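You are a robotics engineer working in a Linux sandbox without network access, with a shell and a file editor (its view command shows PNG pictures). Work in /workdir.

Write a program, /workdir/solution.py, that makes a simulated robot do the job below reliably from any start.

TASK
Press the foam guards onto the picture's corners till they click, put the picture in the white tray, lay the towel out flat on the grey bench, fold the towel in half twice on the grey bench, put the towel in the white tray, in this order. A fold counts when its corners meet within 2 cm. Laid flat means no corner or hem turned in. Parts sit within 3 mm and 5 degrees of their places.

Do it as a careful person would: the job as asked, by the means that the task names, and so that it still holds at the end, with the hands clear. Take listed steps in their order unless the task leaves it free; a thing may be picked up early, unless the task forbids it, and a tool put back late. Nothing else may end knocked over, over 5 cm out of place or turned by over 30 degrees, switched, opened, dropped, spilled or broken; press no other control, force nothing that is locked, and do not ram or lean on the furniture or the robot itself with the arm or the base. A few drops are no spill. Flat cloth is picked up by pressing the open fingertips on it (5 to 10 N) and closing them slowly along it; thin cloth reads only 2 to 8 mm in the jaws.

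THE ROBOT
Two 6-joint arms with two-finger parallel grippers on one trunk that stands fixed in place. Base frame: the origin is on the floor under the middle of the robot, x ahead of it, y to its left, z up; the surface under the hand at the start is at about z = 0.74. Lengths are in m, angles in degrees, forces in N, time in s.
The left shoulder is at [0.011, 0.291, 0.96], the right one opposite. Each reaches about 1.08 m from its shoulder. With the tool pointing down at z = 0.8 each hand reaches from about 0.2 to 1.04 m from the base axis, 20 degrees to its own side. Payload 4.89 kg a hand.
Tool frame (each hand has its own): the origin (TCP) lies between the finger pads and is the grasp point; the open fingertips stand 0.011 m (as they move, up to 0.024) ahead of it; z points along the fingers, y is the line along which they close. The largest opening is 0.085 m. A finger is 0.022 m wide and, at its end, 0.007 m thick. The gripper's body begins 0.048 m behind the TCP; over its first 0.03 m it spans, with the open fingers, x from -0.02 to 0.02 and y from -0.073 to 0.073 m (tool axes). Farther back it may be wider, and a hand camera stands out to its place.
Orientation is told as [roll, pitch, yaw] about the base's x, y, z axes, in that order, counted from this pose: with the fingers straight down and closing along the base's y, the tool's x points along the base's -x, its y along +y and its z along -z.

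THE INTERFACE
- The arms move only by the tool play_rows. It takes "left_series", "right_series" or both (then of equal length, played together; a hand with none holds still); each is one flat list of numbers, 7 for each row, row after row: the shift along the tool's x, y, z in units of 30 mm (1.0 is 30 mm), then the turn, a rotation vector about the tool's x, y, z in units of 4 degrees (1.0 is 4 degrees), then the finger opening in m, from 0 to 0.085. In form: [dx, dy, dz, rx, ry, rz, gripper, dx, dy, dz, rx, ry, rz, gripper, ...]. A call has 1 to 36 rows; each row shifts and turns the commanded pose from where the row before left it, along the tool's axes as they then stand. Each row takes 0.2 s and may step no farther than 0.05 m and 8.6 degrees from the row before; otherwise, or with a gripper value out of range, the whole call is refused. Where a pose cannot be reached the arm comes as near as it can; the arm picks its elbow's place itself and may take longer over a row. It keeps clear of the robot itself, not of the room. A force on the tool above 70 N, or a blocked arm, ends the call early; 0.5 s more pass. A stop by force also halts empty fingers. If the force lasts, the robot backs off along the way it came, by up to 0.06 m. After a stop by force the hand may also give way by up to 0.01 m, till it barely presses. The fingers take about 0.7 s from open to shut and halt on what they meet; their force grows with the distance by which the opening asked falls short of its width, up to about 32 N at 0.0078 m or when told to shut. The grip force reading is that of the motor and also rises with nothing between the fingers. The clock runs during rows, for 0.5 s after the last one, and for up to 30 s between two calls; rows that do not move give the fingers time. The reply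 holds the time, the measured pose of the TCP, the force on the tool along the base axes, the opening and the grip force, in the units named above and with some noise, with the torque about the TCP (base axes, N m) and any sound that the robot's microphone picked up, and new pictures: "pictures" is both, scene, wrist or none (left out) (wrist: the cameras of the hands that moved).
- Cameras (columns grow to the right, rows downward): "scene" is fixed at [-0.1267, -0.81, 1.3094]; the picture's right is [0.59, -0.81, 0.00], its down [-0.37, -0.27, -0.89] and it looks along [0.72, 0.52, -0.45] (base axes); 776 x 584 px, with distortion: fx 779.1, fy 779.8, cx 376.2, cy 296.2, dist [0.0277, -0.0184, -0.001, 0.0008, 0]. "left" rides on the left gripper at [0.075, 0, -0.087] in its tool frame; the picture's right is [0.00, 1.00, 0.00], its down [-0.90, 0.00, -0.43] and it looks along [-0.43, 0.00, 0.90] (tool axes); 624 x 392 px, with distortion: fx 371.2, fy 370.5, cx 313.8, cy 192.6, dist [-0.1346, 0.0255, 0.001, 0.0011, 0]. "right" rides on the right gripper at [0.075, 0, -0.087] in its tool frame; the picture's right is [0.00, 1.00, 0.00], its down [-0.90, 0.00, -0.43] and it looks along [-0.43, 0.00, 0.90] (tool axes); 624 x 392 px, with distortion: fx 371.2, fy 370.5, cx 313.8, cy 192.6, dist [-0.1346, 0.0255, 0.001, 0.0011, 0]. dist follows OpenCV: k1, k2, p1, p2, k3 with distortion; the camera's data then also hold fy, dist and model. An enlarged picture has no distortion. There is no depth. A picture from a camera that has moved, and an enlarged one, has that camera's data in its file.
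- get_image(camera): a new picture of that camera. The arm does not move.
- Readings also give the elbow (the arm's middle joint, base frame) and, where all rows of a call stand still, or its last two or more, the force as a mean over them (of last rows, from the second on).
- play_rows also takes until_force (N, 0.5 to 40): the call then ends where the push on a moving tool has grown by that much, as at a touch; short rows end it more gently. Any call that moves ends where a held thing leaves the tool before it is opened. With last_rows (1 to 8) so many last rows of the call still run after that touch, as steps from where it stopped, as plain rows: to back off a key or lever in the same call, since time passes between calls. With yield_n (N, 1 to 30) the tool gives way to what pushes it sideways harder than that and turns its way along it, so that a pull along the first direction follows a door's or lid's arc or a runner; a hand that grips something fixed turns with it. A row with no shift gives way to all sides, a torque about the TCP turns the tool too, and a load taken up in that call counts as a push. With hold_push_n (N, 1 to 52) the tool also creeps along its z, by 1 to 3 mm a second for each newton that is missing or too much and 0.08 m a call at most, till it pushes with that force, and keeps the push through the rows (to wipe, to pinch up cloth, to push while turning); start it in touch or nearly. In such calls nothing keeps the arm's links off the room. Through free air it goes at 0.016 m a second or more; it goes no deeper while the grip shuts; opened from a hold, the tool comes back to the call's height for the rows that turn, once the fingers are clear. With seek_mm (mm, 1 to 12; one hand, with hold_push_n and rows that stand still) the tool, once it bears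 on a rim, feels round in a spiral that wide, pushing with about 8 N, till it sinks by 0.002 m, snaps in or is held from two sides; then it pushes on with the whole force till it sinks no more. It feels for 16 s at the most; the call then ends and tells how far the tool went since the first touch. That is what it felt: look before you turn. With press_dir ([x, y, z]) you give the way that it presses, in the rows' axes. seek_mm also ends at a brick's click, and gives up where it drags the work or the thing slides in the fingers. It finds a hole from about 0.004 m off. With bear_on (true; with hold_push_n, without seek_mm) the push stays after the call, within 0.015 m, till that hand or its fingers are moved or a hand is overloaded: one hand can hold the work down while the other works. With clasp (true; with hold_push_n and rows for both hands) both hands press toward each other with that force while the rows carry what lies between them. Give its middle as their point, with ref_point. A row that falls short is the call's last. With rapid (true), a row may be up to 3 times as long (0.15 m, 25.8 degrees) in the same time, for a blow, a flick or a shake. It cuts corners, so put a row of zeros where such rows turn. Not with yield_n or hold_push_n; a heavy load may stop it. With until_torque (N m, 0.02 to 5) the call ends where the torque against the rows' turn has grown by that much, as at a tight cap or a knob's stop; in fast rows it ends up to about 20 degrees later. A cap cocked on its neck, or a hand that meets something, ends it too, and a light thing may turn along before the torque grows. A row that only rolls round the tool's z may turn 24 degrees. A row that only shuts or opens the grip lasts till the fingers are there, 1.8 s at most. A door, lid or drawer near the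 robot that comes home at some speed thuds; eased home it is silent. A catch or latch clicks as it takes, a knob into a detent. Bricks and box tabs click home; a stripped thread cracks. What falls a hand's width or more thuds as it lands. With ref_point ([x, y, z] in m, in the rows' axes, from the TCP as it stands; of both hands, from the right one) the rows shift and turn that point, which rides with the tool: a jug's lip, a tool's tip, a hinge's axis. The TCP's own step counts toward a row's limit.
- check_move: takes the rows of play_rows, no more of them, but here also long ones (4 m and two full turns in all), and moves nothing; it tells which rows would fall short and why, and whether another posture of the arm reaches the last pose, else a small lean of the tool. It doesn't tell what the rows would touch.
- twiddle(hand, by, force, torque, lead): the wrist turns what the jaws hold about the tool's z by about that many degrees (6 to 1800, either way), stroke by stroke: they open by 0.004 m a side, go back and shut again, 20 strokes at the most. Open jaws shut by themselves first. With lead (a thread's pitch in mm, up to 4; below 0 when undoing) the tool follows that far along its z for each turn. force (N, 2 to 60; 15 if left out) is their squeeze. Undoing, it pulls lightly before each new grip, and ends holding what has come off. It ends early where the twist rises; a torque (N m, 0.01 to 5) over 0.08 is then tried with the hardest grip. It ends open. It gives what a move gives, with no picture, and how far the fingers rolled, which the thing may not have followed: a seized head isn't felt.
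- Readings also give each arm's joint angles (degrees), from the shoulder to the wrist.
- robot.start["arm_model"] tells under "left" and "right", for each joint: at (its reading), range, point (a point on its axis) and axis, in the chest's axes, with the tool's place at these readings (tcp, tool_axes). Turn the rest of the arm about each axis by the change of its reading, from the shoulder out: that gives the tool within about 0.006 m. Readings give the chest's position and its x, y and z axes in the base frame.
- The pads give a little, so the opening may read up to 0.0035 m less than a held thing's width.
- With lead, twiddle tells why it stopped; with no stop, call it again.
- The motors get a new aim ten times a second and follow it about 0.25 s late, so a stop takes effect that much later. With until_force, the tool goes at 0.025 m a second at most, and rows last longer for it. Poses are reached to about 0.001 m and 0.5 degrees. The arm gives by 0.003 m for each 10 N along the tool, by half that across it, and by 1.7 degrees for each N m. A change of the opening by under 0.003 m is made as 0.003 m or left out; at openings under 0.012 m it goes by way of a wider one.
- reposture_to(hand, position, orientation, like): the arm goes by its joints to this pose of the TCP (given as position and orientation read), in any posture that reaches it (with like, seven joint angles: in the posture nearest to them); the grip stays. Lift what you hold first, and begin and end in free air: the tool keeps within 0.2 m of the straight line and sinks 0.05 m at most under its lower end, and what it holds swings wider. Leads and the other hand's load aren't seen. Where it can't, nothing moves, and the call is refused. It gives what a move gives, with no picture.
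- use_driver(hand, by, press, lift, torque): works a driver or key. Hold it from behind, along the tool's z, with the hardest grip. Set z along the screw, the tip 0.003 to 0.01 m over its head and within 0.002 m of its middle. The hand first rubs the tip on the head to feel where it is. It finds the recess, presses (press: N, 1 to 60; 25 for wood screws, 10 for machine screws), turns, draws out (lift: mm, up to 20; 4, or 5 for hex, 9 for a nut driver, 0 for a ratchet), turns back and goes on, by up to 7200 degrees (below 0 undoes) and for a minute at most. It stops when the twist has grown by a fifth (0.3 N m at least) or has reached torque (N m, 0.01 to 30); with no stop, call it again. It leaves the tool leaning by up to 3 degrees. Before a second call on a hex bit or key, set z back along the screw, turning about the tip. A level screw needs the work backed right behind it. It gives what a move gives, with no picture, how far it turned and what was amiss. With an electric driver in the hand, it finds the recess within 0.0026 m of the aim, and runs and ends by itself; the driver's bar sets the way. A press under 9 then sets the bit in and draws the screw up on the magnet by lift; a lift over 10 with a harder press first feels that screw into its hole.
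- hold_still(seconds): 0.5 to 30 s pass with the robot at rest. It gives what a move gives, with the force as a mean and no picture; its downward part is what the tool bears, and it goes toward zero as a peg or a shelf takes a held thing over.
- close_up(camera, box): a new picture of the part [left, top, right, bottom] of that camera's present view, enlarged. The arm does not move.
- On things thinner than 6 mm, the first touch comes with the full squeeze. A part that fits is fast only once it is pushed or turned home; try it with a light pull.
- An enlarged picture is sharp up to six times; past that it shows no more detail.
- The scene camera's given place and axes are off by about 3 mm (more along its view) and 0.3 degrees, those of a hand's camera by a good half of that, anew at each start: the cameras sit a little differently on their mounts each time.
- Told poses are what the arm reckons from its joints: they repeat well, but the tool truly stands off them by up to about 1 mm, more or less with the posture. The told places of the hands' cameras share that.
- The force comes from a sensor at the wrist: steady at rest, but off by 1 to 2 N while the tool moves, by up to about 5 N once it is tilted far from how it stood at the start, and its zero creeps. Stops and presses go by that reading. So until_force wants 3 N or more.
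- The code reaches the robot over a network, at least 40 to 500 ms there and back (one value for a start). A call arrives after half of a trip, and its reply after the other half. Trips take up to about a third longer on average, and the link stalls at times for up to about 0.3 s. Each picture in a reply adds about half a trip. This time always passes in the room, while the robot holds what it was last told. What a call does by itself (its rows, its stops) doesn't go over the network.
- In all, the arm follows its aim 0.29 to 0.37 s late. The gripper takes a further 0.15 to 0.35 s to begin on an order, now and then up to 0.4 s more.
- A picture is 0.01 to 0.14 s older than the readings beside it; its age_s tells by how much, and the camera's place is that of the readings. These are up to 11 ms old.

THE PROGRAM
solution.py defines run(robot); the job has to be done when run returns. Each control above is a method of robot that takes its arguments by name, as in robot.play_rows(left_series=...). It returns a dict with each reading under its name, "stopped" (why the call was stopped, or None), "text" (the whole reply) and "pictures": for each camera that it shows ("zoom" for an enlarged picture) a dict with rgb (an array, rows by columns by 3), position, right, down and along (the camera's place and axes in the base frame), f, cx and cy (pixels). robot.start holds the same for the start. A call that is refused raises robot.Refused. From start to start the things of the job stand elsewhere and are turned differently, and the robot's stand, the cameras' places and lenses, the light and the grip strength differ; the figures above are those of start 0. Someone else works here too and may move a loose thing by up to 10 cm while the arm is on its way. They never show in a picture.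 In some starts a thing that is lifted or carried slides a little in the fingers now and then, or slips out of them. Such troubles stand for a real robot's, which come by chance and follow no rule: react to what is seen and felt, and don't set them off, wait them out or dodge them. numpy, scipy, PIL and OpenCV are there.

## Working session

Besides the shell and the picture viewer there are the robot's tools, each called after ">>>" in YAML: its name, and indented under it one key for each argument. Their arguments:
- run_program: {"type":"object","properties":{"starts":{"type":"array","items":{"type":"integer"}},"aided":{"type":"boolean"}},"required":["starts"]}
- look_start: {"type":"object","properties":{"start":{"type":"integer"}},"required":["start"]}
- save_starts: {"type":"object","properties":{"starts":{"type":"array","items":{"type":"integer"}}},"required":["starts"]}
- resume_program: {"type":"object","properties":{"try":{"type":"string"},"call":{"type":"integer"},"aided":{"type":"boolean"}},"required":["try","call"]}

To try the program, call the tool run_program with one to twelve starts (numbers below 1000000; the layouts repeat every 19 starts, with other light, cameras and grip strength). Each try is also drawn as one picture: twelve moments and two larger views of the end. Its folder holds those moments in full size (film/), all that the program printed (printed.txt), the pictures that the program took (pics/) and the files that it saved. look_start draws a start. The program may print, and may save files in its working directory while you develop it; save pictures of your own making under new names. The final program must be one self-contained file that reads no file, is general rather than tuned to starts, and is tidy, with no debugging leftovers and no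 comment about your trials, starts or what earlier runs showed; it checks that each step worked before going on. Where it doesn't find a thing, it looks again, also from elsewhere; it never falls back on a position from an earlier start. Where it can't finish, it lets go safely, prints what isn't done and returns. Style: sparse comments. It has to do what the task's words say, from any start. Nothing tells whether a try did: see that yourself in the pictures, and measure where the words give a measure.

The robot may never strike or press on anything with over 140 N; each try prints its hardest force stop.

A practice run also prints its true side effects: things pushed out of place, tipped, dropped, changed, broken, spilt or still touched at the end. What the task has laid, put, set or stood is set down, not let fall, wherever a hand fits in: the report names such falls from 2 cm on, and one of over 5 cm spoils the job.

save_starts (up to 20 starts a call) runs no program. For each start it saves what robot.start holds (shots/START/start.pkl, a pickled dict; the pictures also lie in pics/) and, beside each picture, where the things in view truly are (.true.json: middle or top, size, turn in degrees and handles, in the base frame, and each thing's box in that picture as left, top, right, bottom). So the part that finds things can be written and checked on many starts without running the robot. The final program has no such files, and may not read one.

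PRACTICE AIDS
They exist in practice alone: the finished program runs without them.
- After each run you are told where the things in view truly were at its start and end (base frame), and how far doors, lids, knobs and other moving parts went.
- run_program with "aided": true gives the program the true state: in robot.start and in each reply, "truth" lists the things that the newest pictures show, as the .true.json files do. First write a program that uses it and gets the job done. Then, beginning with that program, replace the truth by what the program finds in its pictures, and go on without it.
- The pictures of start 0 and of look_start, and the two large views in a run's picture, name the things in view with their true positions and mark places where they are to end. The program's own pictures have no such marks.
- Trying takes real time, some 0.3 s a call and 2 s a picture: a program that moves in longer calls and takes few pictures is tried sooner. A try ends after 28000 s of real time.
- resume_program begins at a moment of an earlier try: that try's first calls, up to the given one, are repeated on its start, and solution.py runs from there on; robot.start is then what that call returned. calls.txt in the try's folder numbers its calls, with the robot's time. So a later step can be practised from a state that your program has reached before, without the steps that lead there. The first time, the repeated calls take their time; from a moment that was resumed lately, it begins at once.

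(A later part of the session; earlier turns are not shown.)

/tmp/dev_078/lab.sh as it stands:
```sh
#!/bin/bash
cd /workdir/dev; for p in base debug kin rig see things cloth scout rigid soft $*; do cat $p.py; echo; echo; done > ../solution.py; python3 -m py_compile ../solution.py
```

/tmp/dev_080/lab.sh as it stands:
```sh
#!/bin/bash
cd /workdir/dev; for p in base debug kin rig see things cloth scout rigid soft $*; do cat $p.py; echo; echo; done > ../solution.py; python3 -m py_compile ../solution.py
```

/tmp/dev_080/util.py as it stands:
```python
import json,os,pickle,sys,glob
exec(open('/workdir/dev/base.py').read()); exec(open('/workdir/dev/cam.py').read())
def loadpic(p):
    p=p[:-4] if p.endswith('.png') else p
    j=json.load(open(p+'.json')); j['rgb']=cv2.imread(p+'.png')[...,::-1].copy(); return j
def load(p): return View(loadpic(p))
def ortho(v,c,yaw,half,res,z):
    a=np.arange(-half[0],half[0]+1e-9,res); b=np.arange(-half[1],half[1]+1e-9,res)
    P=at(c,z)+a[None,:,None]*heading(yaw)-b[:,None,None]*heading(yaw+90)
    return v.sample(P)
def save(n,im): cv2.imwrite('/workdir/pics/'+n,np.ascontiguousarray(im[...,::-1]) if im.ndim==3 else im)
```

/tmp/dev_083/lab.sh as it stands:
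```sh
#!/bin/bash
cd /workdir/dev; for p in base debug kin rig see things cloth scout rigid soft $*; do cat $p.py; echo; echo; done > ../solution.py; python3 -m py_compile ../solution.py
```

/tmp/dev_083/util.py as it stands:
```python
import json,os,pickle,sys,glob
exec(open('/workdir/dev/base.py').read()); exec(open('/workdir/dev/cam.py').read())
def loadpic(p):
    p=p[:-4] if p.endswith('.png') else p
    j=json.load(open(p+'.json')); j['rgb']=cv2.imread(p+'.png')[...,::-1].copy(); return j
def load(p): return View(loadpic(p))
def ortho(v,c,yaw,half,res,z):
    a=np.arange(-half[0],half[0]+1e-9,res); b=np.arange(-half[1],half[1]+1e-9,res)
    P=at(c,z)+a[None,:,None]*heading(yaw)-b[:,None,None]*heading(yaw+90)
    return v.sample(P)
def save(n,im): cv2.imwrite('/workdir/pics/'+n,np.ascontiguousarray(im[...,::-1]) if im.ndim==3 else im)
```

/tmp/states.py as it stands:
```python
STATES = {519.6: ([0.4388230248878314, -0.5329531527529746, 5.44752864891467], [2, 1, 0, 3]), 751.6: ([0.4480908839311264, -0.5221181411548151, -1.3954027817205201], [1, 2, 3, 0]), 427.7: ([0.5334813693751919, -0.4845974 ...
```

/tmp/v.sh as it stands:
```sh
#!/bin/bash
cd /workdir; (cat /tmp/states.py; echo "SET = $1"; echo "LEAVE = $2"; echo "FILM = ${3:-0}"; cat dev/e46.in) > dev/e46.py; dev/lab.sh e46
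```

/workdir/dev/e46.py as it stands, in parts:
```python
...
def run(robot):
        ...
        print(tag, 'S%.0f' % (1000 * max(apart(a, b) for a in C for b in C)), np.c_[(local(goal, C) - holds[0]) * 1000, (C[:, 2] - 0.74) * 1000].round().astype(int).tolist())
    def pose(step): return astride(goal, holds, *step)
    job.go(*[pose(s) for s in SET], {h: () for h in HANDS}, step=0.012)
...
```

```bash
cd /workdir; sed -n 285,400p dev/soft.py; grep -n "^def astride" -A22 dev/*.py | head -40; /tmp/v.sh "((0, 0.86, 25, 0.0), (0, 0.805, 25, 0.0), (0.006, 0.789, 25, 0.0))" "((0.022, 0.789, 25, 0.045), (0.032, 0.80, 25, 0.045), (0.045, 0.86, 25, 0.045))" 1
```

```text
        outline = self.towel.corners()[0]
        near_left, near_right = (np.mean(pairs[h], 0) for h in HANDS)
        way = unit(near_left - near_right)
        along = np.cross(way, UP)
        back = {'left': 0.178, 'right': 0.024}
        edge = unit(outline[1] - outline[0])
        self.scoop({h: (outline[0] + edge * ((near_right - outline[0]) @ along + back[h]), -way, tilt(down(bearing(along)), -along * SIDE[h], 9))
                    for h in HANDS}, dict.fromkeys(HANDS, 0.033), 8, 9, 2)
        short = {'left': 0.027, 'right': 0.017}
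        self.carry_over({h: near_left + along * (back[h] + 0.002) - short[h] * way for h in HANDS}, way, 0.098, 0.764, 39,
                        lambda h: 0.012 * ramp(self.gap(h), 0.0048, 0.006) * (h == 'right'))
        self.towel.centre = near_left + 0.1 * along - 0.07 * way
        towel = self.see_towel(BENCH + 0.012)
        outline = towel.corners()[0]
        upper = towel.top_corner(outline[3], along, way, hem, BENCH + 0.023)
        KNOWN['folding'] = 0; note('F2', outline=outline, upper=upper, near_left=near_left, near_right=near_right, area=towel.area)  #D
        log('FOLD2', *rel(bearing(along)), 'seen', upper if upper is None else mm(upper - pairs['left'][0]), towel_fact())  #D
        if upper is not None:
            gap = stack_spread(*local(at(near_left, bearing(along)), [*pairs['left'], upper, outline[3]]))
            log('  seen spread %.0f' % (1000 * gap))  #D
            return outline if gap < slack else None

    def tray_shift(self, holds):
        """The least slide of the tray after which both hands reach into it."""
        def cost(shift):
            legs = [astride(self.in_tray(*NEST) + shift, holds, *step) for step in SETTING + LEAVING]
            return np.linalg.norm(shift) - 30 * min(self.room({h: [leg[h] for leg in legs] for h in HANDS}) - 0.008, 0)

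        return min((ahead * X + left * Y for ahead in (0, 0.03, 0.06, 0.09) for left in (0, *np.arange(0.02, 0.205, 0.015))), key=cost)

    def take_folded(self, outline, bottom):
        """Grips all four layers by the corners and across from them; bottom is the lowest layer's corner.
        Gives the pose that the holds are told in, and the holds."""
        near_right, far_right, far_left, near_left = outline
        yaw = bearing(far_left + far_right - near_left - near_right)
        left = heading(yaw + 90)
        edges = {'left': near_left + (0.042 + (bottom - near_left) @ heading(yaw)) * unit(far_left - near_left),
                 'right': near_right + 0.15 * unit(far_right - near_right)}
        depth = {'left': 0.0505 + np.clip((edges['left'] - bottom) @ left - 0.001, 0, 0.017), 'right': 0.04}
        pose = at(place(at(edges['left'], yaw), (TOWEL_SIZE[1] / 4 - 0.042, -depth['left'])), yaw)
        self.locate_tray()
        shift = self.tray_shift([local(pose, edges[h] - SIDE[h] * depth[h] * left) for h in HANDS])
        log('carry plan', shift)  #D
        if shift.any():
            self.slide_tray(self.tray + shift)
        self.scoop({h: (edges[h], SIDE[h] * left, down(yaw)) for h in HANDS}, depth, 8, 12, 4)
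        self.go({h: () for h in HANDS}, pictures='wrist')  #D
        note('gripped', tips=[self.tip(h) for h in HANDS], gaps=[self.gap(h) for h in HANDS], pose=pose, depth=depth['left'])  #D
        return pose, [local(pose, self.tip(h)) for h in HANDS]

    def box_towel(self, outline, bottom, bite):
        """Carries the folded towel level between both hands and lays it on the picture. Jaws that read less than bite
        have missed the lowest corner, which would tuck under: then it goes back on the bench, and the answer is False."""
        pose, holds = self.take_folded(outline, bottom)
        goal = self.in_tray(*NEST)

        def legs(start, end):
            return [astride(start + t * (end - start), holds, *SETTING[0]) for t in np.linspace(0, 1, 5)[1:]]

        self.go(astride(pose, holds, 0, 0.77, 33, 0.0), astride(pose, holds, *SETTING[0]), step=0.015)
        note('lifted', gaps=[self.gap(h) for h in HANDS])  #D
        if min(map(self.gap, HANDS)) > 0.003:
            self.go(*legs(pose, goal), step=0.025)
        self.go({h: () for h in HANDS}, pictures='wrist')  #D
        note('over', gaps=[self.gap(h) for h in HANDS], goal=goal)  #D
        lost, thin = min(map(self.gap, HANDS)) < 0.003 or self.cut, self.gap('left') < bite
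        if lost:
            self.go({h: (at(self.pos[h], 1.05),) for h in HANDS}, astride(pose, holds, 0, 1.03, 25, 0.0), step=0.03)
        elif thin:
            self.go(*legs(goal, pose), step=0.025)
        goal = pose if lost or thin else goal
        self.go(*[astride(goal, holds, *step) for step in SETTING], {h: () for h in HANDS}, step=0.012)
        self.go(*[astride(goal, holds, *step) | {'rows': 4} for step in LEAVING], step=0.012)
        self.travel({'left': (*PARK['left'], OPEN)})
        self.towel.centre = at(goal, BENCH)
        self.see_tray() if not (lost or thin) else self.see_towel(BENCH + 0.012)  #D
        note('boxed', goal=goal, back=lost or thin)  #D
        log('PUTBACK' if lost or thin else 'BOXED', *rel(goal[2]), 'c', mm(local(goal, own()[KNOWN['ids'][0]])), towel_fact())  #D
        self.restore_tray()
        return lost or not thin

    def see_tray(self):
        """The towel if some of it lies in the tray."""
        towel = Cloth([self.look('right', at(self.tray, TRAY_RIM), 0.32, self.in_tray(0, 0)[2])], self.tray, 0.25, TRAY_RIM - 0.005)
        return towel if towel.found and beyond(self.tray, TRAY_SIZE, towel.outline).min() < -0.01 else None

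    def lies_boxed(self, hem):
        """Whether the towel lies inside the tray, still folded."""
        towel = self.see_tray()
        if towel is None:
            return False
        corners = towel.corners()[0]
        along = unit(corners[1] + corners[2] - corners[0] - corners[3])
        upper = towel.top_corner(corners[3], along, np.cross(UP, along), hem, TRAY_RIM)
        log('in tray', 'area %.4f' % towel.area, 'out %.0f' % (1000 * beyond(self.tray, TRAY_SIZE, towel.outline).max()), upper if upper is None else mm((upper - corners[3]) @ turn(UP, bearing(along))))  #D
        return (0.019 < towel.area < 0.038 and beyond(self.tray, TRAY_SIZE, towel.outline).max() < 0.008
                and (upper is None or apart(upper, corners[3]) < 0.03))

    def unbox(self):
        """Draws the towel out of the tray onto the lane."""
        h = 'right'
        for inset in (0.04, 0.065, 0.09, 0.05, 0.08):
            towel = self.see_tray()
            if towel is None:
                return
            corner, self.towel = towel.corners()[0][3], towel
            if self.pinch({h: (corner + inset * unit(towel.centre - corner), down(self.in_tray(0, 0)[2]))}, top=0.825):
                self.trail(h)
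                self.let_go([h])
            else:
                self.move(h, (None, None, 0.04), (at(self.pos[h], 0.88),))
        if self.see_tray() is not None:
            raise Unfinished('the towel lies badly in the tray and could not be taken out again')

    def pack_towel(self):
        """Lays the towel flat, folds it twice and boxes it; starts over when a step does not come out well."""
dev/soft.py:12:def astride(pose, holds, wider, z, lean, grip):
dev/soft.py-13-    """Both hands' poses at the folded towel's long sides, their fingertips at the holds or that much wider."""
dev/soft.py-14-    left = heading(pose[2] + 90)
dev/soft.py-15-    return {h: tip_at(place(pose, hold, z) + SIDE[h] * wider * left, tilt(down(pose[2]), -SIDE[h] * left, lean), grip)
dev/soft.py-16-            for h, hold in zip(HANDS, holds)}
dev/soft.py-17-
dev/soft.py-18-
dev/soft.py-19-def hidden_corner(guess, outline, upper, *outward):
dev/soft.py-20-    """A lower layer's corner: on the outline where it shows beyond the upper one, else at the guess but hardly farther out."""
dev/soft.py-21-    return outline + sum(n * min((guess - outline) @ n, 0.004) for n in outward if (outline - upper) @ n < 0.004)
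dev/soft.py-22-
dev/soft.py-23-
dev/soft.py-24-def stack_spread(bottom, second, top, rim):
dev/soft.py-25-    """How far the four stacked corners lie apart, along and across the towel. The third hides under the top one,
dev/soft.py-26-    which falls short of it by its longer way round the fold, and makes the rim of the outline."""
dev/soft.py-27-    third = (np.mean([bottom, second, top, rim], 0)[0], rim[1] + 0.0015)
dev/soft.py-28-    fourth = (top[0], min(top[1] + 0.002, (top[1] + rim[1]) / 2 - 0.0045))
dev/soft.py-29-    return max(apart(*pair) for pair in itertools.combinations((bottom + (0, 0.001), (bottom + 2 * second) / 3, third, fourth), 2))
dev/soft.py-30-
dev/soft.py-31-
dev/soft.py-32-class Job(Packer):
dev/soft.py-33-    """Adds the steps with the towel."""
dev/soft.py-34-
```

>>> resume_program:
  try: "086_start2007"
  call: 153
  aided: true

```text
start 2007: the program ran to its end; ended at 534 s after 8 calls; force stops 0; side effects: none; picture: runs/088_start2007/film.png
truly, at the start (base frame, m): corner guard middle [0.459, 0.083, 0.763], turned -92.0 degrees; corner guard middle [0.535, 0.08, 0.763], turned -92.0 degrees; corner guard middle [0.456, -0.017, 0.763], turned -92.0 degrees; corner guard middle [0.532, -0.02, 0.763], turned -92.0 degrees; picture middle [0.661, 0.027, 0.764], turned -92.0 degrees; white tray top [0.453, -0.557, 0.744], turned -85.0 degrees; towel middle [0.501, -0.225, 0.76], its own corners [[0.439, -0.261, 0.743], [0.547, -0.334, 0.743], [0.541, -0.101, 0.744], [0.355, -0.209, 0.745]], 31% lying open; grey bench top [0.67, -0.32, 0.74], turned -90.0 degrees; picture board middle [0.583, 0.029, 0.749], turned -92.0 degrees; white tray middle [0.453, -0.557, 0.767], turned -85.0 degrees
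truly, at the end (base frame, m): corner guard middle [0.542, -0.533, 0.763], turned -175.0 degrees; corner guard middle [0.551, -0.626, 0.763], turned 95.0 degrees; corner guard middle [0.418, -0.639, 0.763], turned 6.0 degrees; picture middle [0.48, -0.586, 0.754], turned -174.0 degrees; white tray top [0.453, -0.557, 0.744], turned -85.0 degrees; towel middle [0.433, -0.555, 0.773], its own corners [[0.337, -0.489, 0.762], [0.342, -0.494, 0.747], [0.35, -0.491, 0.747], [0.331, -0.504, 0.766]], 23% lying open; grey bench top [0.67, -0.32, 0.74], turned -90.0 degrees; white tray middle [0.453, -0.557, 0.767], turned -85.0 degrees; orange t-shirt middle [0.671, -0.92, 0.772], its own corners (two of the hem, then the upper outer ends) [[0.586, -0.935, 0.742], [0.663, -0.917, 0.741], [0.719, -1.019, 0.741], [0.614, -0.846, 0.741]], the middle of its top edge [0.761, -0.948, 0.742], 20% lying open
set S18 [[-30, 20, 31], [-34, 34, 51], [-32, 34, 68], [-38, 16, 93]]
leave S24 [[-23, 47, 7], [-33, 47, 15], [-36, 50, 34], [-44, 35, 36]]
leave S23 [[-23, 47, 7], [-31, 45, 7], [-36, 50, 22], [-43, 36, 26]]
leave S23 [[-23, 47, 7], [-31, 45, 7], [-36, 50, 22], [-43, 36, 26]]
```

```bash
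cd /workdir; tail -12 runs/086_start2007/printed.txt | cut -c1-330; echo; tail -12 runs/086_start2016/printed.txt | cut -c1-330
```

```text
(no output)
```

>>> resume_program:
  try: "086_start2016"
  call: 227
  aided: true

```text
start 2016: the program ran to its end; ended at 765 s after 8 calls; force stops 0; side effects: none; picture: runs/089_start2016/film.png
truly, at the start (base frame, m): corner guard middle [0.655, 0.179, 0.763], turned 177.0 degrees; corner guard middle [0.651, 0.103, 0.763], turned 177.0 degrees; corner guard middle [0.555, 0.184, 0.763], turned 177.0 degrees; corner guard middle [0.551, 0.108, 0.763], turned 177.0 degrees; picture middle [0.595, -0.022, 0.764], turned 177.0 degrees; white tray top [0.458, -0.547, 0.744], turned -91.0 degrees; towel middle [0.43, -0.212, 0.763], its own corners [[0.391, -0.238, 0.743], [0.492, -0.301, 0.743], [0.443, -0.078, 0.743], [0.292, -0.238, 0.743]], 25% lying open; grey bench top [0.67, -0.27, 0.74], turned -90.0 degrees; picture board middle [0.599, 0.056, 0.749], turned 177.0 degrees; white tray middle [0.458, -0.547, 0.767], turned -91.0 degrees
truly, at the end (base frame, m): corner guard middle [0.549, -0.537, 0.763], turned 179.0 degrees; corner guard middle [0.546, -0.631, 0.763], turned 88.0 degrees; corner guard middle [0.413, -0.627, 0.763], turned -1.0 degrees; picture middle [0.481, -0.582, 0.754], turned 178.0 degrees; white tray top [0.458, -0.547, 0.744], turned -91.0 degrees; towel middle [0.447, -0.539, 0.775], its own corners [[0.351, -0.479, 0.773], [0.378, -0.47, 0.747], [0.356, -0.464, 0.755], [0.357, -0.464, 0.762]], 23% lying open; grey bench top [0.67, -0.27, 0.74], turned -90.0 degrees; white tray middle [0.458, -0.547, 0.767], turned -91.0 degrees; orange t-shirt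 middle [0.671, -0.871, 0.772], its own corners (two of the hem, then the upper outer ends) [[0.586, -0.885, 0.742], [0.663, -0.867, 0.741], [0.719, -0.969, 0.741], [0.614, -0.797, 0.741]], the middle of its top edge [0.761, -0.899, 0.742], 20% lying open
set S13 [[-28, 19, 34], [-36, 23, 57], [-33, 28, 63], [-32, 15, 89]]
leave S31 [[-11, 47, 7], [-35, 51, 38], [-34, 52, 45], [-39, 35, 48]]
leave S28 [[-11, 47, 7], [-33, 52, 15], [-32, 52, 22], [-37, 37, 33]]
leave S28 [[-11, 47, 7], [-33, 52, 15], [-32, 52, 22], [-37, 37, 33]]
```

```bash
cd /workdir; grep -n "^NEST\|^TRAY_\|^TOWEL_" dev/*.py | grep -v "^dev/e"; sed -i 's/    def pose(step): return astride(goal, holds, \*step)/    def pose(step): return astride(np.array([*place(goal, step[4:] or (0, 0))[:2], goal[2]]), holds, *step[:4])/' dev/e46.in; grep -n "def place" -A5 dev/base.py dev/util.py dev/things.py 2>/dev/null | head; cat dev/e46.in; /tmp/v.sh "((0, 0.86, 25, 0.0, -0.012, 0), (0, 0.795, 25, 0.0, -0.012, 0), (0.004, 0.772, 25, 0.0, -0.012, 0), (0.006, 0.772, 25, 0.0, 0.006, -0.010))" "((0.022, 0.778, 25, 0.045, 0.006, -0.010), (0.032, 0.794, 25, 0.045, 0.006, -0.010), (0.045, 0.86, 25, 0.045, 0.006, -0.010))" 1
```

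```text
dev/cloth.py:1:TOWEL_SIZE, LAYER = (0.295, 0.414), 0.0055
dev/soft.py:2:NEST = (-0.01, 0.026)
dev/things.py:3:TRAY_FLOOR, TRAY_RIM, TRAY_SIZE = BENCH + 0.004, BENCH + 0.055, (0.23, 0.29)
def run(robot):
    job = Job(robot); job.grip = dict.fromkeys(HANDS, 0.0); job.front = 0.3
    goal, I = STATES[min(STATES, key=lambda t: abs(t - robot.start['t']))]; goal = np.array(goal)
    holds = [local(goal, job.tip(h)) for h in HANDS]
    def show(tag):
        job.go({h: () for h in HANDS}, pictures='wrist'); C = own()[I]
        print(tag, 'S%.0f' % (1000 * max(apart(a, b) for a in C for b in C)), np.c_[(local(goal, C) - holds[0]) * 1000, (C[:, 2] - 0.74) * 1000].round().astype(int).tolist())
    def pose(step): return astride(np.array([*place(goal, step[4:] or (0, 0))[:2], goal[2]]), holds, *step[:4])
    job.go(*[pose(s) for s in SET], {h: () for h in HANDS}, step=0.012)
    if FILM:
        show('set')
        for s in LEAVE: job.go(pose(s) | {'rows': 4}, step=0.012); show('leave')
    else:
        job.go(*[pose(s) | {'rows': 4} for s in LEAVE], step=0.012); show('end')
```

>>> resume_program:
  try: "086_start2016"
  call: 227
  aided: true

```text
start 2016: the program ran to its end; ended at 766 s after 8 calls; force stops 0; side effects: none; picture: runs/090_start2016/film.png
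truly, at the start (base frame, m): corner guard middle [0.655, 0.179, 0.763], turned 177.0 degrees; corner guard middle [0.651, 0.103, 0.763], turned 177.0 degrees; corner guard middle [0.555, 0.184, 0.763], turned 177.0 degrees; corner guard middle [0.551, 0.108, 0.763], turned 177.0 degrees; picture middle [0.595, -0.022, 0.764], turned 177.0 degrees; white tray top [0.458, -0.547, 0.744], turned -91.0 degrees; towel middle [0.43, -0.212, 0.763], its own corners [[0.391, -0.238, 0.743], [0.492, -0.301, 0.743], [0.443, -0.078, 0.743], [0.292, -0.238, 0.743]], 25% lying open; grey bench top [0.67, -0.27, 0.74], turned -90.0 degrees; picture board middle [0.599, 0.056, 0.749], turned 177.0 degrees; white tray middle [0.458, -0.547, 0.767], turned -91.0 degrees
truly, at the end (base frame, m): corner guard middle [0.559, -0.546, 0.763], turned 178.0 degrees; corner guard middle [0.555, -0.639, 0.763], turned 88.0 degrees; corner guard middle [0.422, -0.634, 0.763], turned -2.0 degrees; picture middle [0.49, -0.59, 0.754], turned 178.0 degrees; white tray top [0.458, -0.55, 0.744], turned -92.0 degrees; towel middle [0.451, -0.549, 0.774], its own corners [[0.358, -0.482, 0.777], [0.38, -0.501, 0.747], [0.363, -0.473, 0.757], [0.365, -0.471, 0.763]], 23% lying open; grey bench top [0.67, -0.27, 0.74], turned -90.0 degrees; white tray middle [0.458, -0.55, 0.767], turned -92.0 degrees; orange t-shirt middle [0.671, -0.871, 0.772], its own corners (two of the hem, then the upper outer ends) [[0.586, -0.885, 0.742], [0.663, -0.867, 0.741], [0.719, -0.969, 0.741], [0.614, -0.797, 0.741]], the middle of its top edge [0.761, -0.899, 0.742], 20% lying open
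set S13 [[-20, 10, 22], [-31, 14, 46], [-28, 18, 52], [-27, 5, 78]]
leave S33 [[-8, 17, 7], [-29, 42, 38], [-27, 44, 45], [-33, 29, 57]]
leave S37 [[-8, 16, 7], [-27, 44, 21], [-27, 47, 42], [-31, 32, 45]]
leave S34 [[-8, 16, 7], [-26, 43, 17], [-24, 45, 23], [-30, 34, 37]]
```

>>> resume_program:
  try: "086_start2007"
  call: 153
  aided: true

```text
start 2007: the program ran to its end; ended at 534 s after 8 calls; force stops 0; side effects: none; picture: runs/091_start2007/film.png
truly, at the start (base frame, m): corner guard middle [0.459, 0.083, 0.763], turned -92.0 degrees; corner guard middle [0.535, 0.08, 0.763], turned -92.0 degrees; corner guard middle [0.456, -0.017, 0.763], turned -92.0 degrees; corner guard middle [0.532, -0.02, 0.763], turned -92.0 degrees; picture middle [0.661, 0.027, 0.764], turned -92.0 degrees; white tray top [0.453, -0.557, 0.744], turned -85.0 degrees; towel middle [0.501, -0.225, 0.76], its own corners [[0.439, -0.261, 0.743], [0.547, -0.334, 0.743], [0.541, -0.101, 0.744], [0.355, -0.209, 0.745]], 31% lying open; grey bench top [0.67, -0.32, 0.74], turned -90.0 degrees; picture board middle [0.583, 0.029, 0.749], turned -92.0 degrees; white tray middle [0.453, -0.557, 0.767], turned -85.0 degrees
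truly, at the end (base frame, m): corner guard middle [0.554, -0.54, 0.763], turned -175.0 degrees; corner guard middle [0.563, -0.633, 0.763], turned 95.0 degrees; corner guard middle [0.43, -0.645, 0.763], turned 6.0 degrees; picture middle [0.492, -0.592, 0.754], turned -175.0 degrees; white tray top [0.454, -0.558, 0.744], turned -85.0 degrees; towel middle [0.438, -0.563, 0.772], its own corners [[0.345, -0.496, 0.753], [0.34, -0.505, 0.75], [0.348, -0.508, 0.747], [0.338, -0.509, 0.764]], 23% lying open; grey bench top [0.67, -0.32, 0.74], turned -90.0 degrees; white tray middle [0.454, -0.558, 0.767], turned -85.0 degrees; orange t-shirt middle [0.671, -0.92, 0.772], its own corners (two of the hem, then the upper outer ends) [[0.586, -0.935, 0.742], [0.663, -0.917, 0.741], [0.719, -1.019, 0.741], [0.614, -0.846, 0.741]], the middle of its top edge [0.761, -0.948, 0.742], 20% lying open
set S17 [[-24, 9, 20], [-29, 23, 40], [-27, 23, 57], [-33, 7, 82]]
leave S15 [[-24, 30, 7], [-32, 34, 8], [-30, 44, 25], [-36, 30, 32]]
leave S14 [[-26, 30, 7], [-33, 34, 10], [-33, 43, 29], [-38, 29, 32]]
leave S15 [[-26, 30, 7], [-34, 34, 10], [-28, 42, 13], [-36, 30, 24]]
```

```bash
cd /workdir; /tmp/v.sh "((0, 0.86, 25, 0.0), (0, 0.81, 25, 0.0), (0.006, 0.798, 25, 0.0))" "((0.022, 0.796, 25, 0.045), (0.032, 0.80, 25, 0.045), (0.045, 0.86, 25, 0.045))" 1
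```

```text
(no output)
```

>>> resume_program:
  try: "086_start2016"
  call: 227
  aided: true

```text
start 2016: the program ran to its end; ended at 765 s after 8 calls; force stops 0; side effects: none; picture: runs/092_start2016/film.png
truly, at the start (base frame, m): corner guard middle [0.655, 0.179, 0.763], turned 177.0 degrees; corner guard middle [0.651, 0.103, 0.763], turned 177.0 degrees; corner guard middle [0.555, 0.184, 0.763], turned 177.0 degrees; corner guard middle [0.551, 0.108, 0.763], turned 177.0 degrees; picture middle [0.595, -0.022, 0.764], turned 177.0 degrees; white tray top [0.458, -0.547, 0.744], turned -91.0 degrees; towel middle [0.43, -0.212, 0.763], its own corners [[0.391, -0.238, 0.743], [0.492, -0.301, 0.743], [0.443, -0.078, 0.743], [0.292, -0.238, 0.743]], 25% lying open; grey bench top [0.67, -0.27, 0.74], turned -90.0 degrees; picture board middle [0.599, 0.056, 0.749], turned 177.0 degrees; white tray middle [0.458, -0.547, 0.767], turned -91.0 degrees
truly, at the end (base frame, m): corner guard middle [0.549, -0.537, 0.763], turned 179.0 degrees; corner guard middle [0.546, -0.631, 0.763], turned 88.0 degrees; corner guard middle [0.413, -0.627, 0.763], turned -1.0 degrees; picture middle [0.481, -0.582, 0.754], turned 178.0 degrees; white tray top [0.458, -0.547, 0.744], turned -91.0 degrees; towel middle [0.447, -0.539, 0.775], its own corners [[0.352, -0.477, 0.772], [0.378, -0.465, 0.747], [0.36, -0.46, 0.755], [0.359, -0.462, 0.762]], 23% lying open; grey bench top [0.67, -0.27, 0.74], turned -90.0 degrees; white tray middle [0.458, -0.547, 0.767], turned -91.0 degrees; orange t-shirt middle [0.671, -0.871, 0.772], its own corners (two of the hem, then the upper outer ends) [[0.586, -0.885, 0.742], [0.663,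 -0.867, 0.741], [0.719, -0.969, 0.741], [0.614, -0.797, 0.741]], the middle of its top edge [0.761, -0.899, 0.742], 20% lying open
set S13 [[-28, 19, 42], [-37, 23, 65], [-33, 28, 71], [-32, 15, 97]]
leave S33 [[-11, 52, 7], [-34, 52, 45], [-35, 53, 52], [-39, 36, 55]]
leave S29 [[-11, 52, 7], [-29, 56, 15], [-30, 54, 22], [-37, 39, 32]]
leave S29 [[-11, 52, 7], [-29, 56, 15], [-30, 54, 22], [-37, 39, 32]]
```

>>> resume_program:
  try: "086_start2007"
  call: 153
  aided: true

```text
start 2007: the program ran to its end; ended at 534 s after 8 calls; force stops 0; side effects: none; picture: runs/093_start2007/film.png
truly, at the start (base frame, m): corner guard middle [0.459, 0.083, 0.763], turned -92.0 degrees; corner guard middle [0.535, 0.08, 0.763], turned -92.0 degrees; corner guard middle [0.456, -0.017, 0.763], turned -92.0 degrees; corner guard middle [0.532, -0.02, 0.763], turned -92.0 degrees; picture middle [0.661, 0.027, 0.764], turned -92.0 degrees; white tray top [0.453, -0.557, 0.744], turned -85.0 degrees; towel middle [0.501, -0.225, 0.76], its own corners [[0.439, -0.261, 0.743], [0.547, -0.334, 0.743], [0.541, -0.101, 0.744], [0.355, -0.209, 0.745]], 31% lying open; grey bench top [0.67, -0.32, 0.74], turned -90.0 degrees; picture board middle [0.583, 0.029, 0.749], turned -92.0 degrees; white tray middle [0.453, -0.557, 0.767], turned -85.0 degrees
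truly, at the end (base frame, m): corner guard middle [0.542, -0.533, 0.763], turned -175.0 degrees; corner guard middle [0.551, -0.626, 0.763], turned 95.0 degrees; corner guard middle [0.418, -0.639, 0.763], turned 6.0 degrees; picture middle [0.48, -0.586, 0.754], turned -174.0 degrees; white tray top [0.453, -0.557, 0.744], turned -85.0 degrees; towel middle [0.434, -0.554, 0.773], its own corners [[0.339, -0.488, 0.762], [0.34, -0.493, 0.747], [0.347, -0.489, 0.747], [0.333, -0.504, 0.765]], 23% lying open; grey bench top [0.67, -0.32, 0.74], turned -90.0 degrees; white tray middle [0.453, -0.557, 0.767], turned -85.0 degrees; orange t-shirt middle [0.671, -0.92, 0.772], its own corners (two of the hem, then the upper outer ends) [[0.586, -0.935, 0.742], [0.663, -0.917, 0.741], [0.719, -1.019, 0.741], [0.614, -0.846, 0.741]], the middle of its top edge [0.761, -0.948, 0.742], 20% lying open
set S18 [[-30, 20, 40], [-35, 34, 59], [-32, 35, 76], [-38, 17, 101]]
leave S25 [[-26, 49, 7], [-36, 48, 23], [-39, 49, 43], [-45, 34, 43]]
leave S19 [[-26, 49, 7], [-31, 48, 9], [-31, 52, 25], [-40, 36, 27]]
leave S21 [[-26, 49, 7], [-33, 46, 7], [-33, 51, 22], [-41, 36, 25]]
```

```bash
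cd /workdir; ls runs/086_start2016 | head -20; cat /tmp/e.py | head -40; ls -la /tmp/*.py | tail -30
```

```text
calls.txt
data.jsonl
film
film.png
log.txt
pics
printed.txt
solution.py
truth.jsonl
import numpy as np, itertools
D={1007:([[0.655,-0.534,176],[0.648,-0.628,86],[0.515,-0.619,-4]],[0.585,-0.577,176],[[0.471,-0.45],[0.47,-0.45],[0.459,-0.46],[0.467,-0.456]]),
1008:([[0.616,-0.553,170],[0.599,-0.645,80],[0.468,-0.621,-10]],[0.542,-0.587,170],[[0.439,-0.454],[0.432,-0.454],[0.433,-0.458],[0.433,-0.457]]),
1009:([[0.549,-0.534,179],[0.547,-0.628,89],[0.413,-0.625,0]],[0.481,-0.58,179],[[0.357,-0.461],[0.357,-0.463],[0.364,-0.451],[0.36,-0.461]]),
1010:([[0.694,-0.404,-163],[0.722,-0.493,106],[0.594,-0.532,17]],[0.644,-0.468,-163],[[0.494,-0.396],[0.493,-0.407],[0.498,-0.402],[0.491,-0.403]]),
1011:([[0.423,-0.59,8],[0.556,-0.573,98],[0.544,-0.48,-172]],[0.484,-0.535,7],[[0.344,-0.448],[0.348,-0.446],[0.344,-0.447],[0.346,-0.436]]),
1012:([[0.565,-0.44,159],[0.531,-0.528,70],[0.407,-0.48,-22]],[0.486,-0.46,159],[[0.408,-0.319],[0.402,-0.317],[0.405,-0.315],[0.407,-0.315]]),
1013:([[0.574,-0.463,180],[0.574,-0.557,90],[0.441,-0.556,0]],[0.507,-0.51,180],[[0.375,-0.395],[0.372,-0.396],[0.375,-0.402],[0.371,-0.404]]),
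1014:([[0.637,-0.583,-179],[0.638,-0.676,90],[0.505,-0.678,0]],[0.571,-0.63,-179],[[0.446,-0.514],[0.444,-0.525],[0.447,-0.525],[0.441,-0.524]]),
1015:([[0.449,-0.593,-13],[0.579,-0.623,77],[0.601,-0.532,167]],[0.525,-0.562,-13],[[0.42,-0.432],[0.425,-0.426],[0.427,-0.425],[0.426,-0.421]]),
1016:([[0.467,-0.736,-4],[0.6,-0.744,86],[0.606,-0.651,176]],[0.537,-0.693,-4],[[0.413,-0.585],[0.419,-0.588],[0.413,-0.585],[0.416,-0.575]]),
1017:([[0.632,-0.478,-173],[0.644,-0.571,97],[0.512,-0.589,7]],[0.572,-0.533,-172],[[0.428,-0.44],[0.432,-0.438],[0.426,-0.439],[0.424,-0.452]]),
1018:([[0.351,-0.654,6],[0.484,-0.642,96],[0.475,-0.549,-175]],[0.413,-0.601,5],[[0.276,-0.502],[0.273,-0.503],[0.269,-0.506],[0.276,-0.505]])}
for s,(G,P,C) in D.items():
    a=np.radians(P[2]); R=np.array([[np.cos(a),np.sin(a)],[-np.sin(a),np.cos(a)]])
    e=[np.hypot(*(np.abs(R@(np.array(g[:2])-P[:2]))-(0.0665,0.0465)))*1000 for g in G]
    print(s,'guards mm',np.round(e,1),'spread %.0f'%(1000*max(np.hypot(*np.subtract(p,q)) for p,q in itertools.combinations(C,2))))
-rw-r--r-- 1 agent agent  1554 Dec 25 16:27 /tmp/k.py
-rw-r--r-- 1 agent agent  1353 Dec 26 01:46 /tmp/k1.py
-rw-r--r-- 1 agent agent  1000 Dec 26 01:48 /tmp/k2.py
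-rw-r--r-- 1 agent agent   738 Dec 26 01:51 /tmp/k3.py
-rw-r--r-- 1 agent agent  1150 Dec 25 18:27 /tmp/k4.py
-rw-r--r-- 1 agent agent   312 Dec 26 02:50 /tmp/m.py
-rw-r--r-- 1 agent agent   852 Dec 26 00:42 /tmp/mv.py
-rw-r--r-- 1 agent agent  1140 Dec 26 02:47 /tmp/o1.py
-rw-r--r-- 1 agent agent   631 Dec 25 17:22 /tmp/ov.py
-rw-r--r-- 1 agent agent  2472 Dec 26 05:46 /tmp/p.py
-rw-r--r-- 1 agent agent  4255 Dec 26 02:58 /tmp/p1.py
-rw-r--r-- 1 agent agent  1972 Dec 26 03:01 /tmp/p2.py
-rw-r--r-- 1 agent agent 14751 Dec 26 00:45 /tmp/p3.py
-rw-r--r-- 1 agent agent   866 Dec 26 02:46 /tmp/r.py
-rw-r--r-- 1 agent agent   942 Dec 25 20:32 /tmp/rb.py
-rw-r--r-- 1 agent agent  1525 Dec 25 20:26 /tmp/reach.py
-rw-r--r-- 1 agent agent   482 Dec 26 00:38 /tmp/s.py
-rw-r--r-- 1 agent agent  1179 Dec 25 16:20 /tmp/sh.py
-rw-r--r-- 1 agent agent   677 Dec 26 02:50 /tmp/so.py
-rw-r--r-- 1 agent agent   528 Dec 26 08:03 /tmp/states.py
-rw-r--r-- 1 agent agent   398 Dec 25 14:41 /tmp/t.py
-rw-r--r-- 1 agent agent   480 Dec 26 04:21 /tmp/t1.py
-rw-r--r-- 1 agent agent   277 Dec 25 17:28 /tmp/t2.py
-rw-r--r-- 1 agent agent   700 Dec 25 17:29 /tmp/t3.py
-rw-r--r-- 1 agent agent   337 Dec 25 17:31 /tmp/tc.py
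-rw-r--r-- 1 agent agent   746 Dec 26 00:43 /tmp/tm.py
-rw-r--r-- 1 agent agent   529 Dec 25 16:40 /tmp/tr.py
-rw-r--r-- 1 agent agent  1914 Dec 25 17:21 /tmp/tw.py
-rw-r--r-- 1 agent agent   592 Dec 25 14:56 /tmp/v.py
-rw-r--r-- 1 agent agent  1638 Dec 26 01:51 /tmp/x.py
```

```bash
cd /workdir; tail -14 runs/086_start2007/log.txt | cut -c1-330; echo; tail -14 runs/086_start2016/log.txt | cut -c1-330; echo; cat /tmp/p.py; sed -n 400,440p dev/soft.py
```

```text
 409.9 pinch [(0.0043, [5, 14], 2), (0.0072, [-9, 23], 3)]
 416.9 taut 0.217 [0.004, 0.0025]
 439.4 flat? area 0.1229 [ 0. -2. -0. -3.] [3. 1. 2. 1.] [[[-1, -3]], [[-1, 0]], [[-3, -3]], [[2, -4]]] open 1.00 top 0.747
 453.3 scoop [(0.0047, 0.7425), (0.0043, 0.7423)]
 465.9 FOLD1 [-4, -8] [5, 7] seen [[-2, -3], [1, 6]]
 477.4 scoop [(0.0072, 0.7442), (0.0043, 0.7447)]
 491.2 FOLD2 SPREAD 11 [[-3, -6], [3, 0], [0, -11]] seen [-1, -10] open 0.26 top 0.774
 491.2   seen spread 12
 495.8 carry plan [0. 0. 0.]
 508.7 scoop [(0.0122, 0.7488), (0.0097, 0.7459)]
 534.2 BOXED SPREAD 29 [[-24, 9], [-22, 18], [-28, 7]] c [-77, 36] open 0.23 top 0.800
 535.8 in tray area 0.0247 out -36 [-12, 1]
 539.3 restore [-191.   -7.] -0.7 (-2.1 -2.2 0.1)
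 555.6 restore [ 3. -6.] -0.6 (-1.5 -2.1 1.0)

 645.5 pinch [(0.0045, [-16, 8], 1), (0.0045, [-17, 5], 0)]
 650.6 taut 0.210 [0.0045, 0.0045]
 673.2 flat? area 0.1241 [ 2.  3.  4. -2.] [4. 0. 0. 1.] [[[-3, -1]], [[-2, -2]], [[1, -2]], [[2, -1]]] open 1.00 top 0.747
 686.4 scoop [(0.006, 0.7417), (0.0065, 0.742)]
 699.4 FOLD1 [3, -3] [0, 9] seen [[2, -10], [4, 5]]
 710.7 scoop [(0.0095, 0.7439), (0.0073, 0.7447)]
 724.6 FOLD2 SPREAD 14 [[2, -2], [4, 0], [4, -13]] seen [1, -14] open 0.26 top 0.776
 724.6   seen spread 15
 728.7 carry plan [0. 0. 0.]
 740.7 scoop [(0.014, 0.7469), (0.0145, 0.7464)]
 766.2 BOXED SPREAD 44 [[-25, 31], [-24, 36], [-29, 27]] c [-71, 17] open 0.23 top 0.798
 767.7 in tray area 0.0255 out -39 [-7, -14]
 770.9 restore [-14. 221.] 0.3 (1.6 -0.0 -0.1)
 787.7 restore [-13.   0.] -0.2 (1.5 -0.3 -0.5)

exec(open('/tmp/ed.py').read())
def brk(f,a,b,ind):
    "break the line between a and b"
    sub(f,a+' '+b,a+'\n'+' '*ind+b)
brk('cloth.py',"order=1) > 0.5","for d in (-0.005",21)
brk('rigid.py',"seat(self.frame, k)) > 0.035)","for k in {0, 1, 2, 3}",26)
sub('rigid.py',"""key=lambda grip: min(
                self.ease(h, wall(self.tray, *grip), wall(goal, *grip)), 0.01) - 0.001 * wall(self.tray, *grip)[0][1] - 1e-6""","""key=lambda grip: (
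                min(self.ease(h, wall(self.tray, *grip), wall(goal, *grip)), 0.01)
                - 0.001 * wall(self.tray, *grip)[0][1] - 1e-6""")
sub('rigid.py',"abs(wrap(self.tray[2] + grip[1])))","abs(wrap(self.tray[2] + grip[1]))))")
brk('rigid.py',"self.berth(grip)) < 0.015","and abs(wrap(self.frame[2]",27)
brk('rigid.py',"(1, -1, -1, 1)[grip],","lean_and_yaw(self.rot[h])[1] - 180",24)
brk('rigid.py',"rim).min() - 0.02,","self.front + 0.62",25)
brk('rigid.py',"90 * axis)","for axis, d in enumerate(off)",20)
brk('soft.py',"-SIDE[h] * left, lean), grip)","for h, hold in zip",12)
brk('soft.py',"0.011, -0.006), 0.0)],","hold_push_n=7 + 2",20)
brk('soft.py',"0.84), self.rot['left']),","tip_at(at(spot + reach * way, 0.82)",26)
brk('soft.py',"min(width + 0.04, wide)),","both(x, 0.746, wide, step=0.01)",16)
brk('soft.py',"z), down(0))","for y, z in ((0.1, 1.22)",47)
brk('soft.py',"-along * SIDE[h], 9))","for h, back in zip(HANDS, (0.18",17)
brk('soft.py',"down(bearing(along)))","for h, p in zip(HANDS, (near_left, near_right))",17)
sub('soft.py',"return at(p - out * depth[h], BENCH + inner + rise) + (out * math.sqrt(1 - sin ** 2) - UP * sin) * opening / 2 - tip_lead(opening) * R[:, 2], R","return (at(p - out * depth[h], BENCH + inner + rise) + (out * math.sqrt(1 - sin ** 2) - UP * sin) * opening / 2\n                    - tip_lead(opening) * R[:, 2], R)")
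sub('soft.py',"upper if upper is None else (hidden_corner(corners[k]","upper if upper is None else (\n                hidden_corner(corners[k]")
brk('soft.py',"-along * SIDE[h], 9))","for h in HANDS}, dict.fromkeys(HANDS, 0.033)",20)
brk('soft.py',"unit(far_left - near_left),","'right': near_right + 0.15",17)
sub('soft.py',"return 0.019 < towel.area < 0.038 and beyond(self.tray, TRAY_SIZE, towel.outline).max() < 0.008 and (upper is None or apart(upper, corners[3]) < 0.03)","return (0.019 < towel.area < 0.038 and beyond(self.tray, TRAY_SIZE, towel.outline).max() < 0.008\n                and (upper is None or apart(upper, corners[3]) < 0.03))")
        """Lays the towel flat, folds it twice and boxes it; starts over when a step does not come out well."""
        towel = self.see_towel(BENCH + 0.008)
        for attempt in range(8):
            slack, bite = min(0.015 + 0.001 * attempt, 0.02), 0.01185 - 0.0004 * attempt
            corners, (near, far) = self.lay_flat(towel)
            pairs = self.fold_lengthwise(corners, far, slack + 0.002)
            outline = pairs and self.fold_across(pairs, near, slack)
            parted = outline is not None and self.box_towel(outline, pairs['left'][0], bite)
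            if parted and self.lies_boxed(near):
                return
            if attempt == 7:
                break
            if parted:
                self.unbox()
            else:
                if pairs:
                    self.unfold_across()
                self.unfold_lengthwise()
            towel = self.see_lane(self.near + 0.22)
        raise Unfinished('the towel is not neatly folded in the tray')

    def let_down(self):
        """Sets down whatever the hands still hold."""
        for h in HANDS:
            if self.squeeze(h) > 1.5 and self.gap(h) > 0.001:
                self.move(h, (at(self.pos[h], BENCH + 0.025),), until_force=4)
                self.move(h, (None, None, min(self.gap(h) + 0.025, OPEN)), (), (at(self.pos[h], 0.9),))
```

```bash
cd /workdir; cat > /tmp/o.py <<'E'
import json,glob,sys,numpy as np
for d in sorted(glob.glob('runs/08[1-6]_start*')):
    try: L=[json.loads(l) for l in open(d+'/data.jsonl')]
    except Exception: continue
    print(d, [(x.get('tag') or x.get('kind') or list(x)[:3]) for x in L][-8:]); print(json.dumps(L[-3])[:1200]); break
E
python3 /tmp/o.py; ls runs/086_start2016/pics | tail -14; sed -n 218,235p runs/086_start2016/calls.txt | cut -c1-200; grep -n "def note" -A14 dev/debug.py
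```

```text
runs/081_start100 ['F1left', 'F1right', 'took', 'held', 'F2', 'gripped', 'over', 'boxed']
{"tips": [[0.42782650028646413, 0.04461287533422597, 0.7467835832988938], [0.5332300184127973, -0.001634376503358407, 0.7451549062214141]], "gaps": [0.0133, 0.0148], "pose": [0.4904293101164223, 0.04712234794870877, 5.085908753749352], "depth": 0.053, "tag": "gripped", "t": 512.0, "own": [[0.39, 0.05, 0.744], [0.39, 0.063, 0.783], [0.386, 0.075, 0.77], [0.395, 0.072, 0.746]], "pic": 162}
268_right.json
268_right.png
271_left.json
271_left.png
271_right.json
271_right.png
276_right.json
276_right.png
277_right.json
277_right.png
278_left.json
278_left.png
283_left.json
283_left.png
218 720.7 s play_rows
219 724.6 s play_rows
220 728.7 s play_rows
221 734.3 s play_rows
222 735.8 s play_rows
223 740.7 s play_rows
224 741.8 s play_rows
225 744.9 s play_rows
226 750.6 s play_rows
227 751.6 s play_rows
228 754.8 s play_rows
229 758.4 s play_rows
230 764.3 s play_rows
231 766.2 s play_rows
232 767.7 s play_rows
233 770.9 s play_rows
234 776.6 s play_rows
235 778.4 s play_rows
47:def note(tag, **v):
48-    v = {k: np.asarray(x).tolist() if x is not None else None for k, x in v.items()}
49-    with open('data.jsonl', 'a') as f: f.write(json.dumps(dict(v, tag=tag, t=KNOWN['t'], own=own().tolist(), pic=KNOWN.get('n', 0))) + '\n')
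50-def ids(corners): KNOWN['ids'] = [int(np.linalg.norm(own() - corners[k], axis=1).argmin()) for k in (3, 2, 1, 0)]; return KNOWN['ids']
51-def rel(yaw):
52-    C = own()[KNOWN.get('ids', [0, 1, 2, 3])]; return 'SPREAD %.0f' % (1000 * max(apart(a, b) for a in C for b in C)), mm((C[1:] - C[0]) @ turn(UP, yaw))
53-def film(job, tag, pose):
54-    if KNOWN.get('film'):
55-        job.go({h: () for h in HANDS}, pictures='wrist'); C = own()[KNOWN['ids']]
56-        log('  ', tag, [job.gap(h) for h in HANDS], [round(job.force(h)[2]) for h in HANDS], 'L1', mm(local(pose, C[0])), round(C[0, 2] * 1000 - 740), ((C[1:] - C[0]) @ turn(UP, pose[2]) * 1000).round().astype(int).tolist(), 'tip', mm(local(pose, job.tip('left'))))
57-        ssnap(job, tag, at(pose, job.tip('left')[2]))
```

```bash
cd /workdir; cat > /tmp/o.py <<'E'
import json,glob,sys,itertools,os,numpy as np, cv2
rows=[]
for d in sorted(glob.glob('runs/08[1-6]_start*')):
    try: L=[json.loads(l) for l in open(d+'/data.jsonl')]
    except Exception: continue
    for i,x in enumerate(L):
        if x['tag']!='over': continue
        g=[y for y in L[:i] if y['tag']=='gripped'][-1]
        b=[y for y in L[i:] if y['tag']=='boxed']
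        if not b: continue
        b=b[0]
        C=np.array(b['own']); sp=max(np.hypot(*(p-q)[:2]) for p,q in itertools.combinations(C,2))*1000
        O=np.array(x['own']); 
        rows.append((d,x['pic'],g['gaps'],x['gaps'],np.sort(O[:,2]-0.86)*1000,sp,b.get('back'),g.get('depth')))
rows.sort(key=lambda r:r[4][0])
for r in rows: print(r[0][5:].ljust(16),r[1],r[2],r[3],np.round(r[4]),'%.0f'%r[5],r[6],np.round(r[7],4))
import pickle; pickle.dump(rows,open('/tmp/rows.pkl','wb'))
E
python3 /tmp/o.py
```

```text
086_start2007    153 [0.0122, 0.0097] [0.0119, 0.0086] [-21.  -2.  15.  40.] 29 False 0.0505
084_start131     201 [0.0091, 0.0091] [0.0088, 0.0091] [-20.   4.  19.  42.] 19 True 0.0529
081_start83      141 [0.0124, 0.0111] [0.0116, 0.0097] [-15.   6.  11.  50.] 40 None 0.0591
086_start2016    227 [0.014, 0.0145] [0.0132, 0.0127] [-15.   8.  15.  41.] 44 False 0.0505
084_start120     187 [0.0121, 0.0127] [0.0115, 0.0124] [-14.   6.  18.  44.] 14 True 0.0505
081_start100     165 [0.0133, 0.0148] [0.0127, 0.0133] [-11.   4.  32.  37.] 11 None 0.053
084_start128     125 [0.012, 0.0099] [0.0112, 0.0097] [-10.   2.  25.  41.] 14 True 0.0509
086_start2010    209 [0.0139, 0.0151] [0.0127, 0.0151] [-10.   2.  17.  36.] 7 False 0.0511
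081_start107     239 [0.012, 0.0112] [0.0116, 0.0108] [-9.  0. 14. 39.] 13 None 0.0545
084_start128     220 [0.0125, 0.0112] [0.0116, 0.0099] [-9. -1. 22. 38.] 5 False 0.0507
086_start1011    319 [0.0113, 0.0107] [0.0099, 0.0104] [-9. -1.  7. 45.] 20 True 0.0505
086_start2019    161 [0.0136, 0.0168] [0.0128, 0.0108] [-9.  0. 14. 41.] 7 False 0.0515
081_start71      127 [0.0123, 0.0148] [0.012, 0.0112] [-8.  8. 22. 45.] 13 None 0.0593
086_start2011    167 [0.0118, 0.0104] [0.0118, 0.0096] [-8. -2. 20. 38.] 12 True 0.0505
086_start2012    264 [0.014, 0.0176] [0.0132, 0.0168] [-8.  3.  9. 40.] 14 False 0.051
081_start95      146 [0.0128, 0.014] [0.0116, 0.0096] [-7.  8. 19. 42.] 11 None 0.053
084_start116     143 [0.0127, 0.0152] [0.0124, 0.0149] [-7.  2. 14. 47.] 9 False 0.0564
084_start121     139 [0.012, 0.0099] [0.0115, 0.0092] [-7.  4. 15. 46.] 16 True 0.057
084_start131     409 [0.0119, 0.0101] [0.0115, 0.0095] [-7.  2. 15. 45.] 9 False 0.052
086_start2009    127 [0.014, 0.0112] [0.0128, 0.0104] [-7. -1. 23. 39.] 9 False 0.0505
086_start2011    267 [0.0118, 0.0144] [0.0115, 0.0089] [-7.  9. 14. 42.] 9 False 0.0527
086_start2013    140 [0.0131, 0.0141] [0.0125, 0.0125] [-7.  4. 16. 40.] 15 False 0.051
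086_start2022    153 [0.0133, 0.0145] [0.0124, 0.0121] [-7.  3. 19. 42.] 12 False 0.0528
081_start99      184 [0.0104, 0.0092] [0.0092, 0.0088] [-6.  2. 11. 39.] 21 None 0.0558
084_start109     127 [0.0127, 0.0137] [0.012, 0.0101] [-5.  2. 31. 37.] 14 False 0.0505
084_start121     230 [0.012, 0.0087] [0.012, 0.0085] [-5.  9. 10. 41.] 12 False 0.0591
086_start2008    436 [0.0132, 0.0161] [0.0127, 0.0101] [-5.  7. 13. 40.] 16 False 0.0542
081_start103     419 [0.0128, 0.0093] [0.0122, 0.009] [-4.  6.  7. 46.] 16 None 0.0614
081_start96      161 [0.0124, 0.0108] [0.012, 0.0092] [-4.  5. 16. 45.] 8 None 0.0549
081_start98      141 [0.0133, 0.0167] [0.0129, 0.0167] [-4.  3. 22. 46.] 10 None 0.053
081_start101     164 [0.0148, 0.014] [0.0144, 0.0101] [-3. -1. 43. 52.] 14 None 0.053
081_start105     221 [0.0127, 0.0092] [0.0115, 0.0092] [-3.  5. 15. 48.] 18 None 0.0578
084_start112     336 [0.0129, 0.0115] [0.012, 0.0092] [-3.  9. 16. 45.] 6 False 0.0531
084_start108     515 [0.0131, 0.0152] [0.0125, 0.0128] [-2.  5. 11. 43.] 13 False 0.0603
084_start111     176 [0.0144, 0.0104] [0.0137, 0.0096] [-2.  9. 15. 49.] 12 False 0.0575
084_start113     143 [0.0117, 0.0105] [0.0111, 0.0096] [-2.  8. 18. 49.] 20 True 0.0606
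084_start125     214 [0.0141, 0.0091] [0.0131, 0.0087] [-2. 13. 14. 49.] 12 False 0.0607
086_start2008    358 [0.0125, 0.0161] [0.012, 0.0096] [-2.  7. 10. 48.] 18 False 0.0572
084_start112     156 [0.0124, 0.0113] [0.0115, 0.0099] [-1.  7. 40. 43.] 20 True 0.0505
084_start113     364 [0.0123, 0.0111] [0.0123, 0.0096] [-1.  0. 36. 42.] 7 False 0.0505
086_start2025    178 [0.0132, 0.0152] [0.0128, 0.0108] [ 0.  5. 22. 41.] 5 False 0.0505
086_start1011    160 [0.0116, 0.0139] [0.0104, 0.0136] [ 3.  5. 21. 41.] 17 True 0.0544
084_start108     394 [0.0104, 0.0091] [0.0091, 0.0088] [ 4.  4. 14. 46.] 16 True 0.0512
084_start110     227 [0.0128, 0.0144] [0.0125, 0.0141] [ 4.  5. 24. 44.] 21 False 0.0518
086_start1011    402 [0.0139, 0.0104] [0.0136, 0.0099] [ 4. 11. 42. 46.] 8 False 0.0505
084_start120     380 [0.0124, 0.0099] [0.0121, 0.0096] [ 5.  8. 14. 49.] 20 False 0.0589
```

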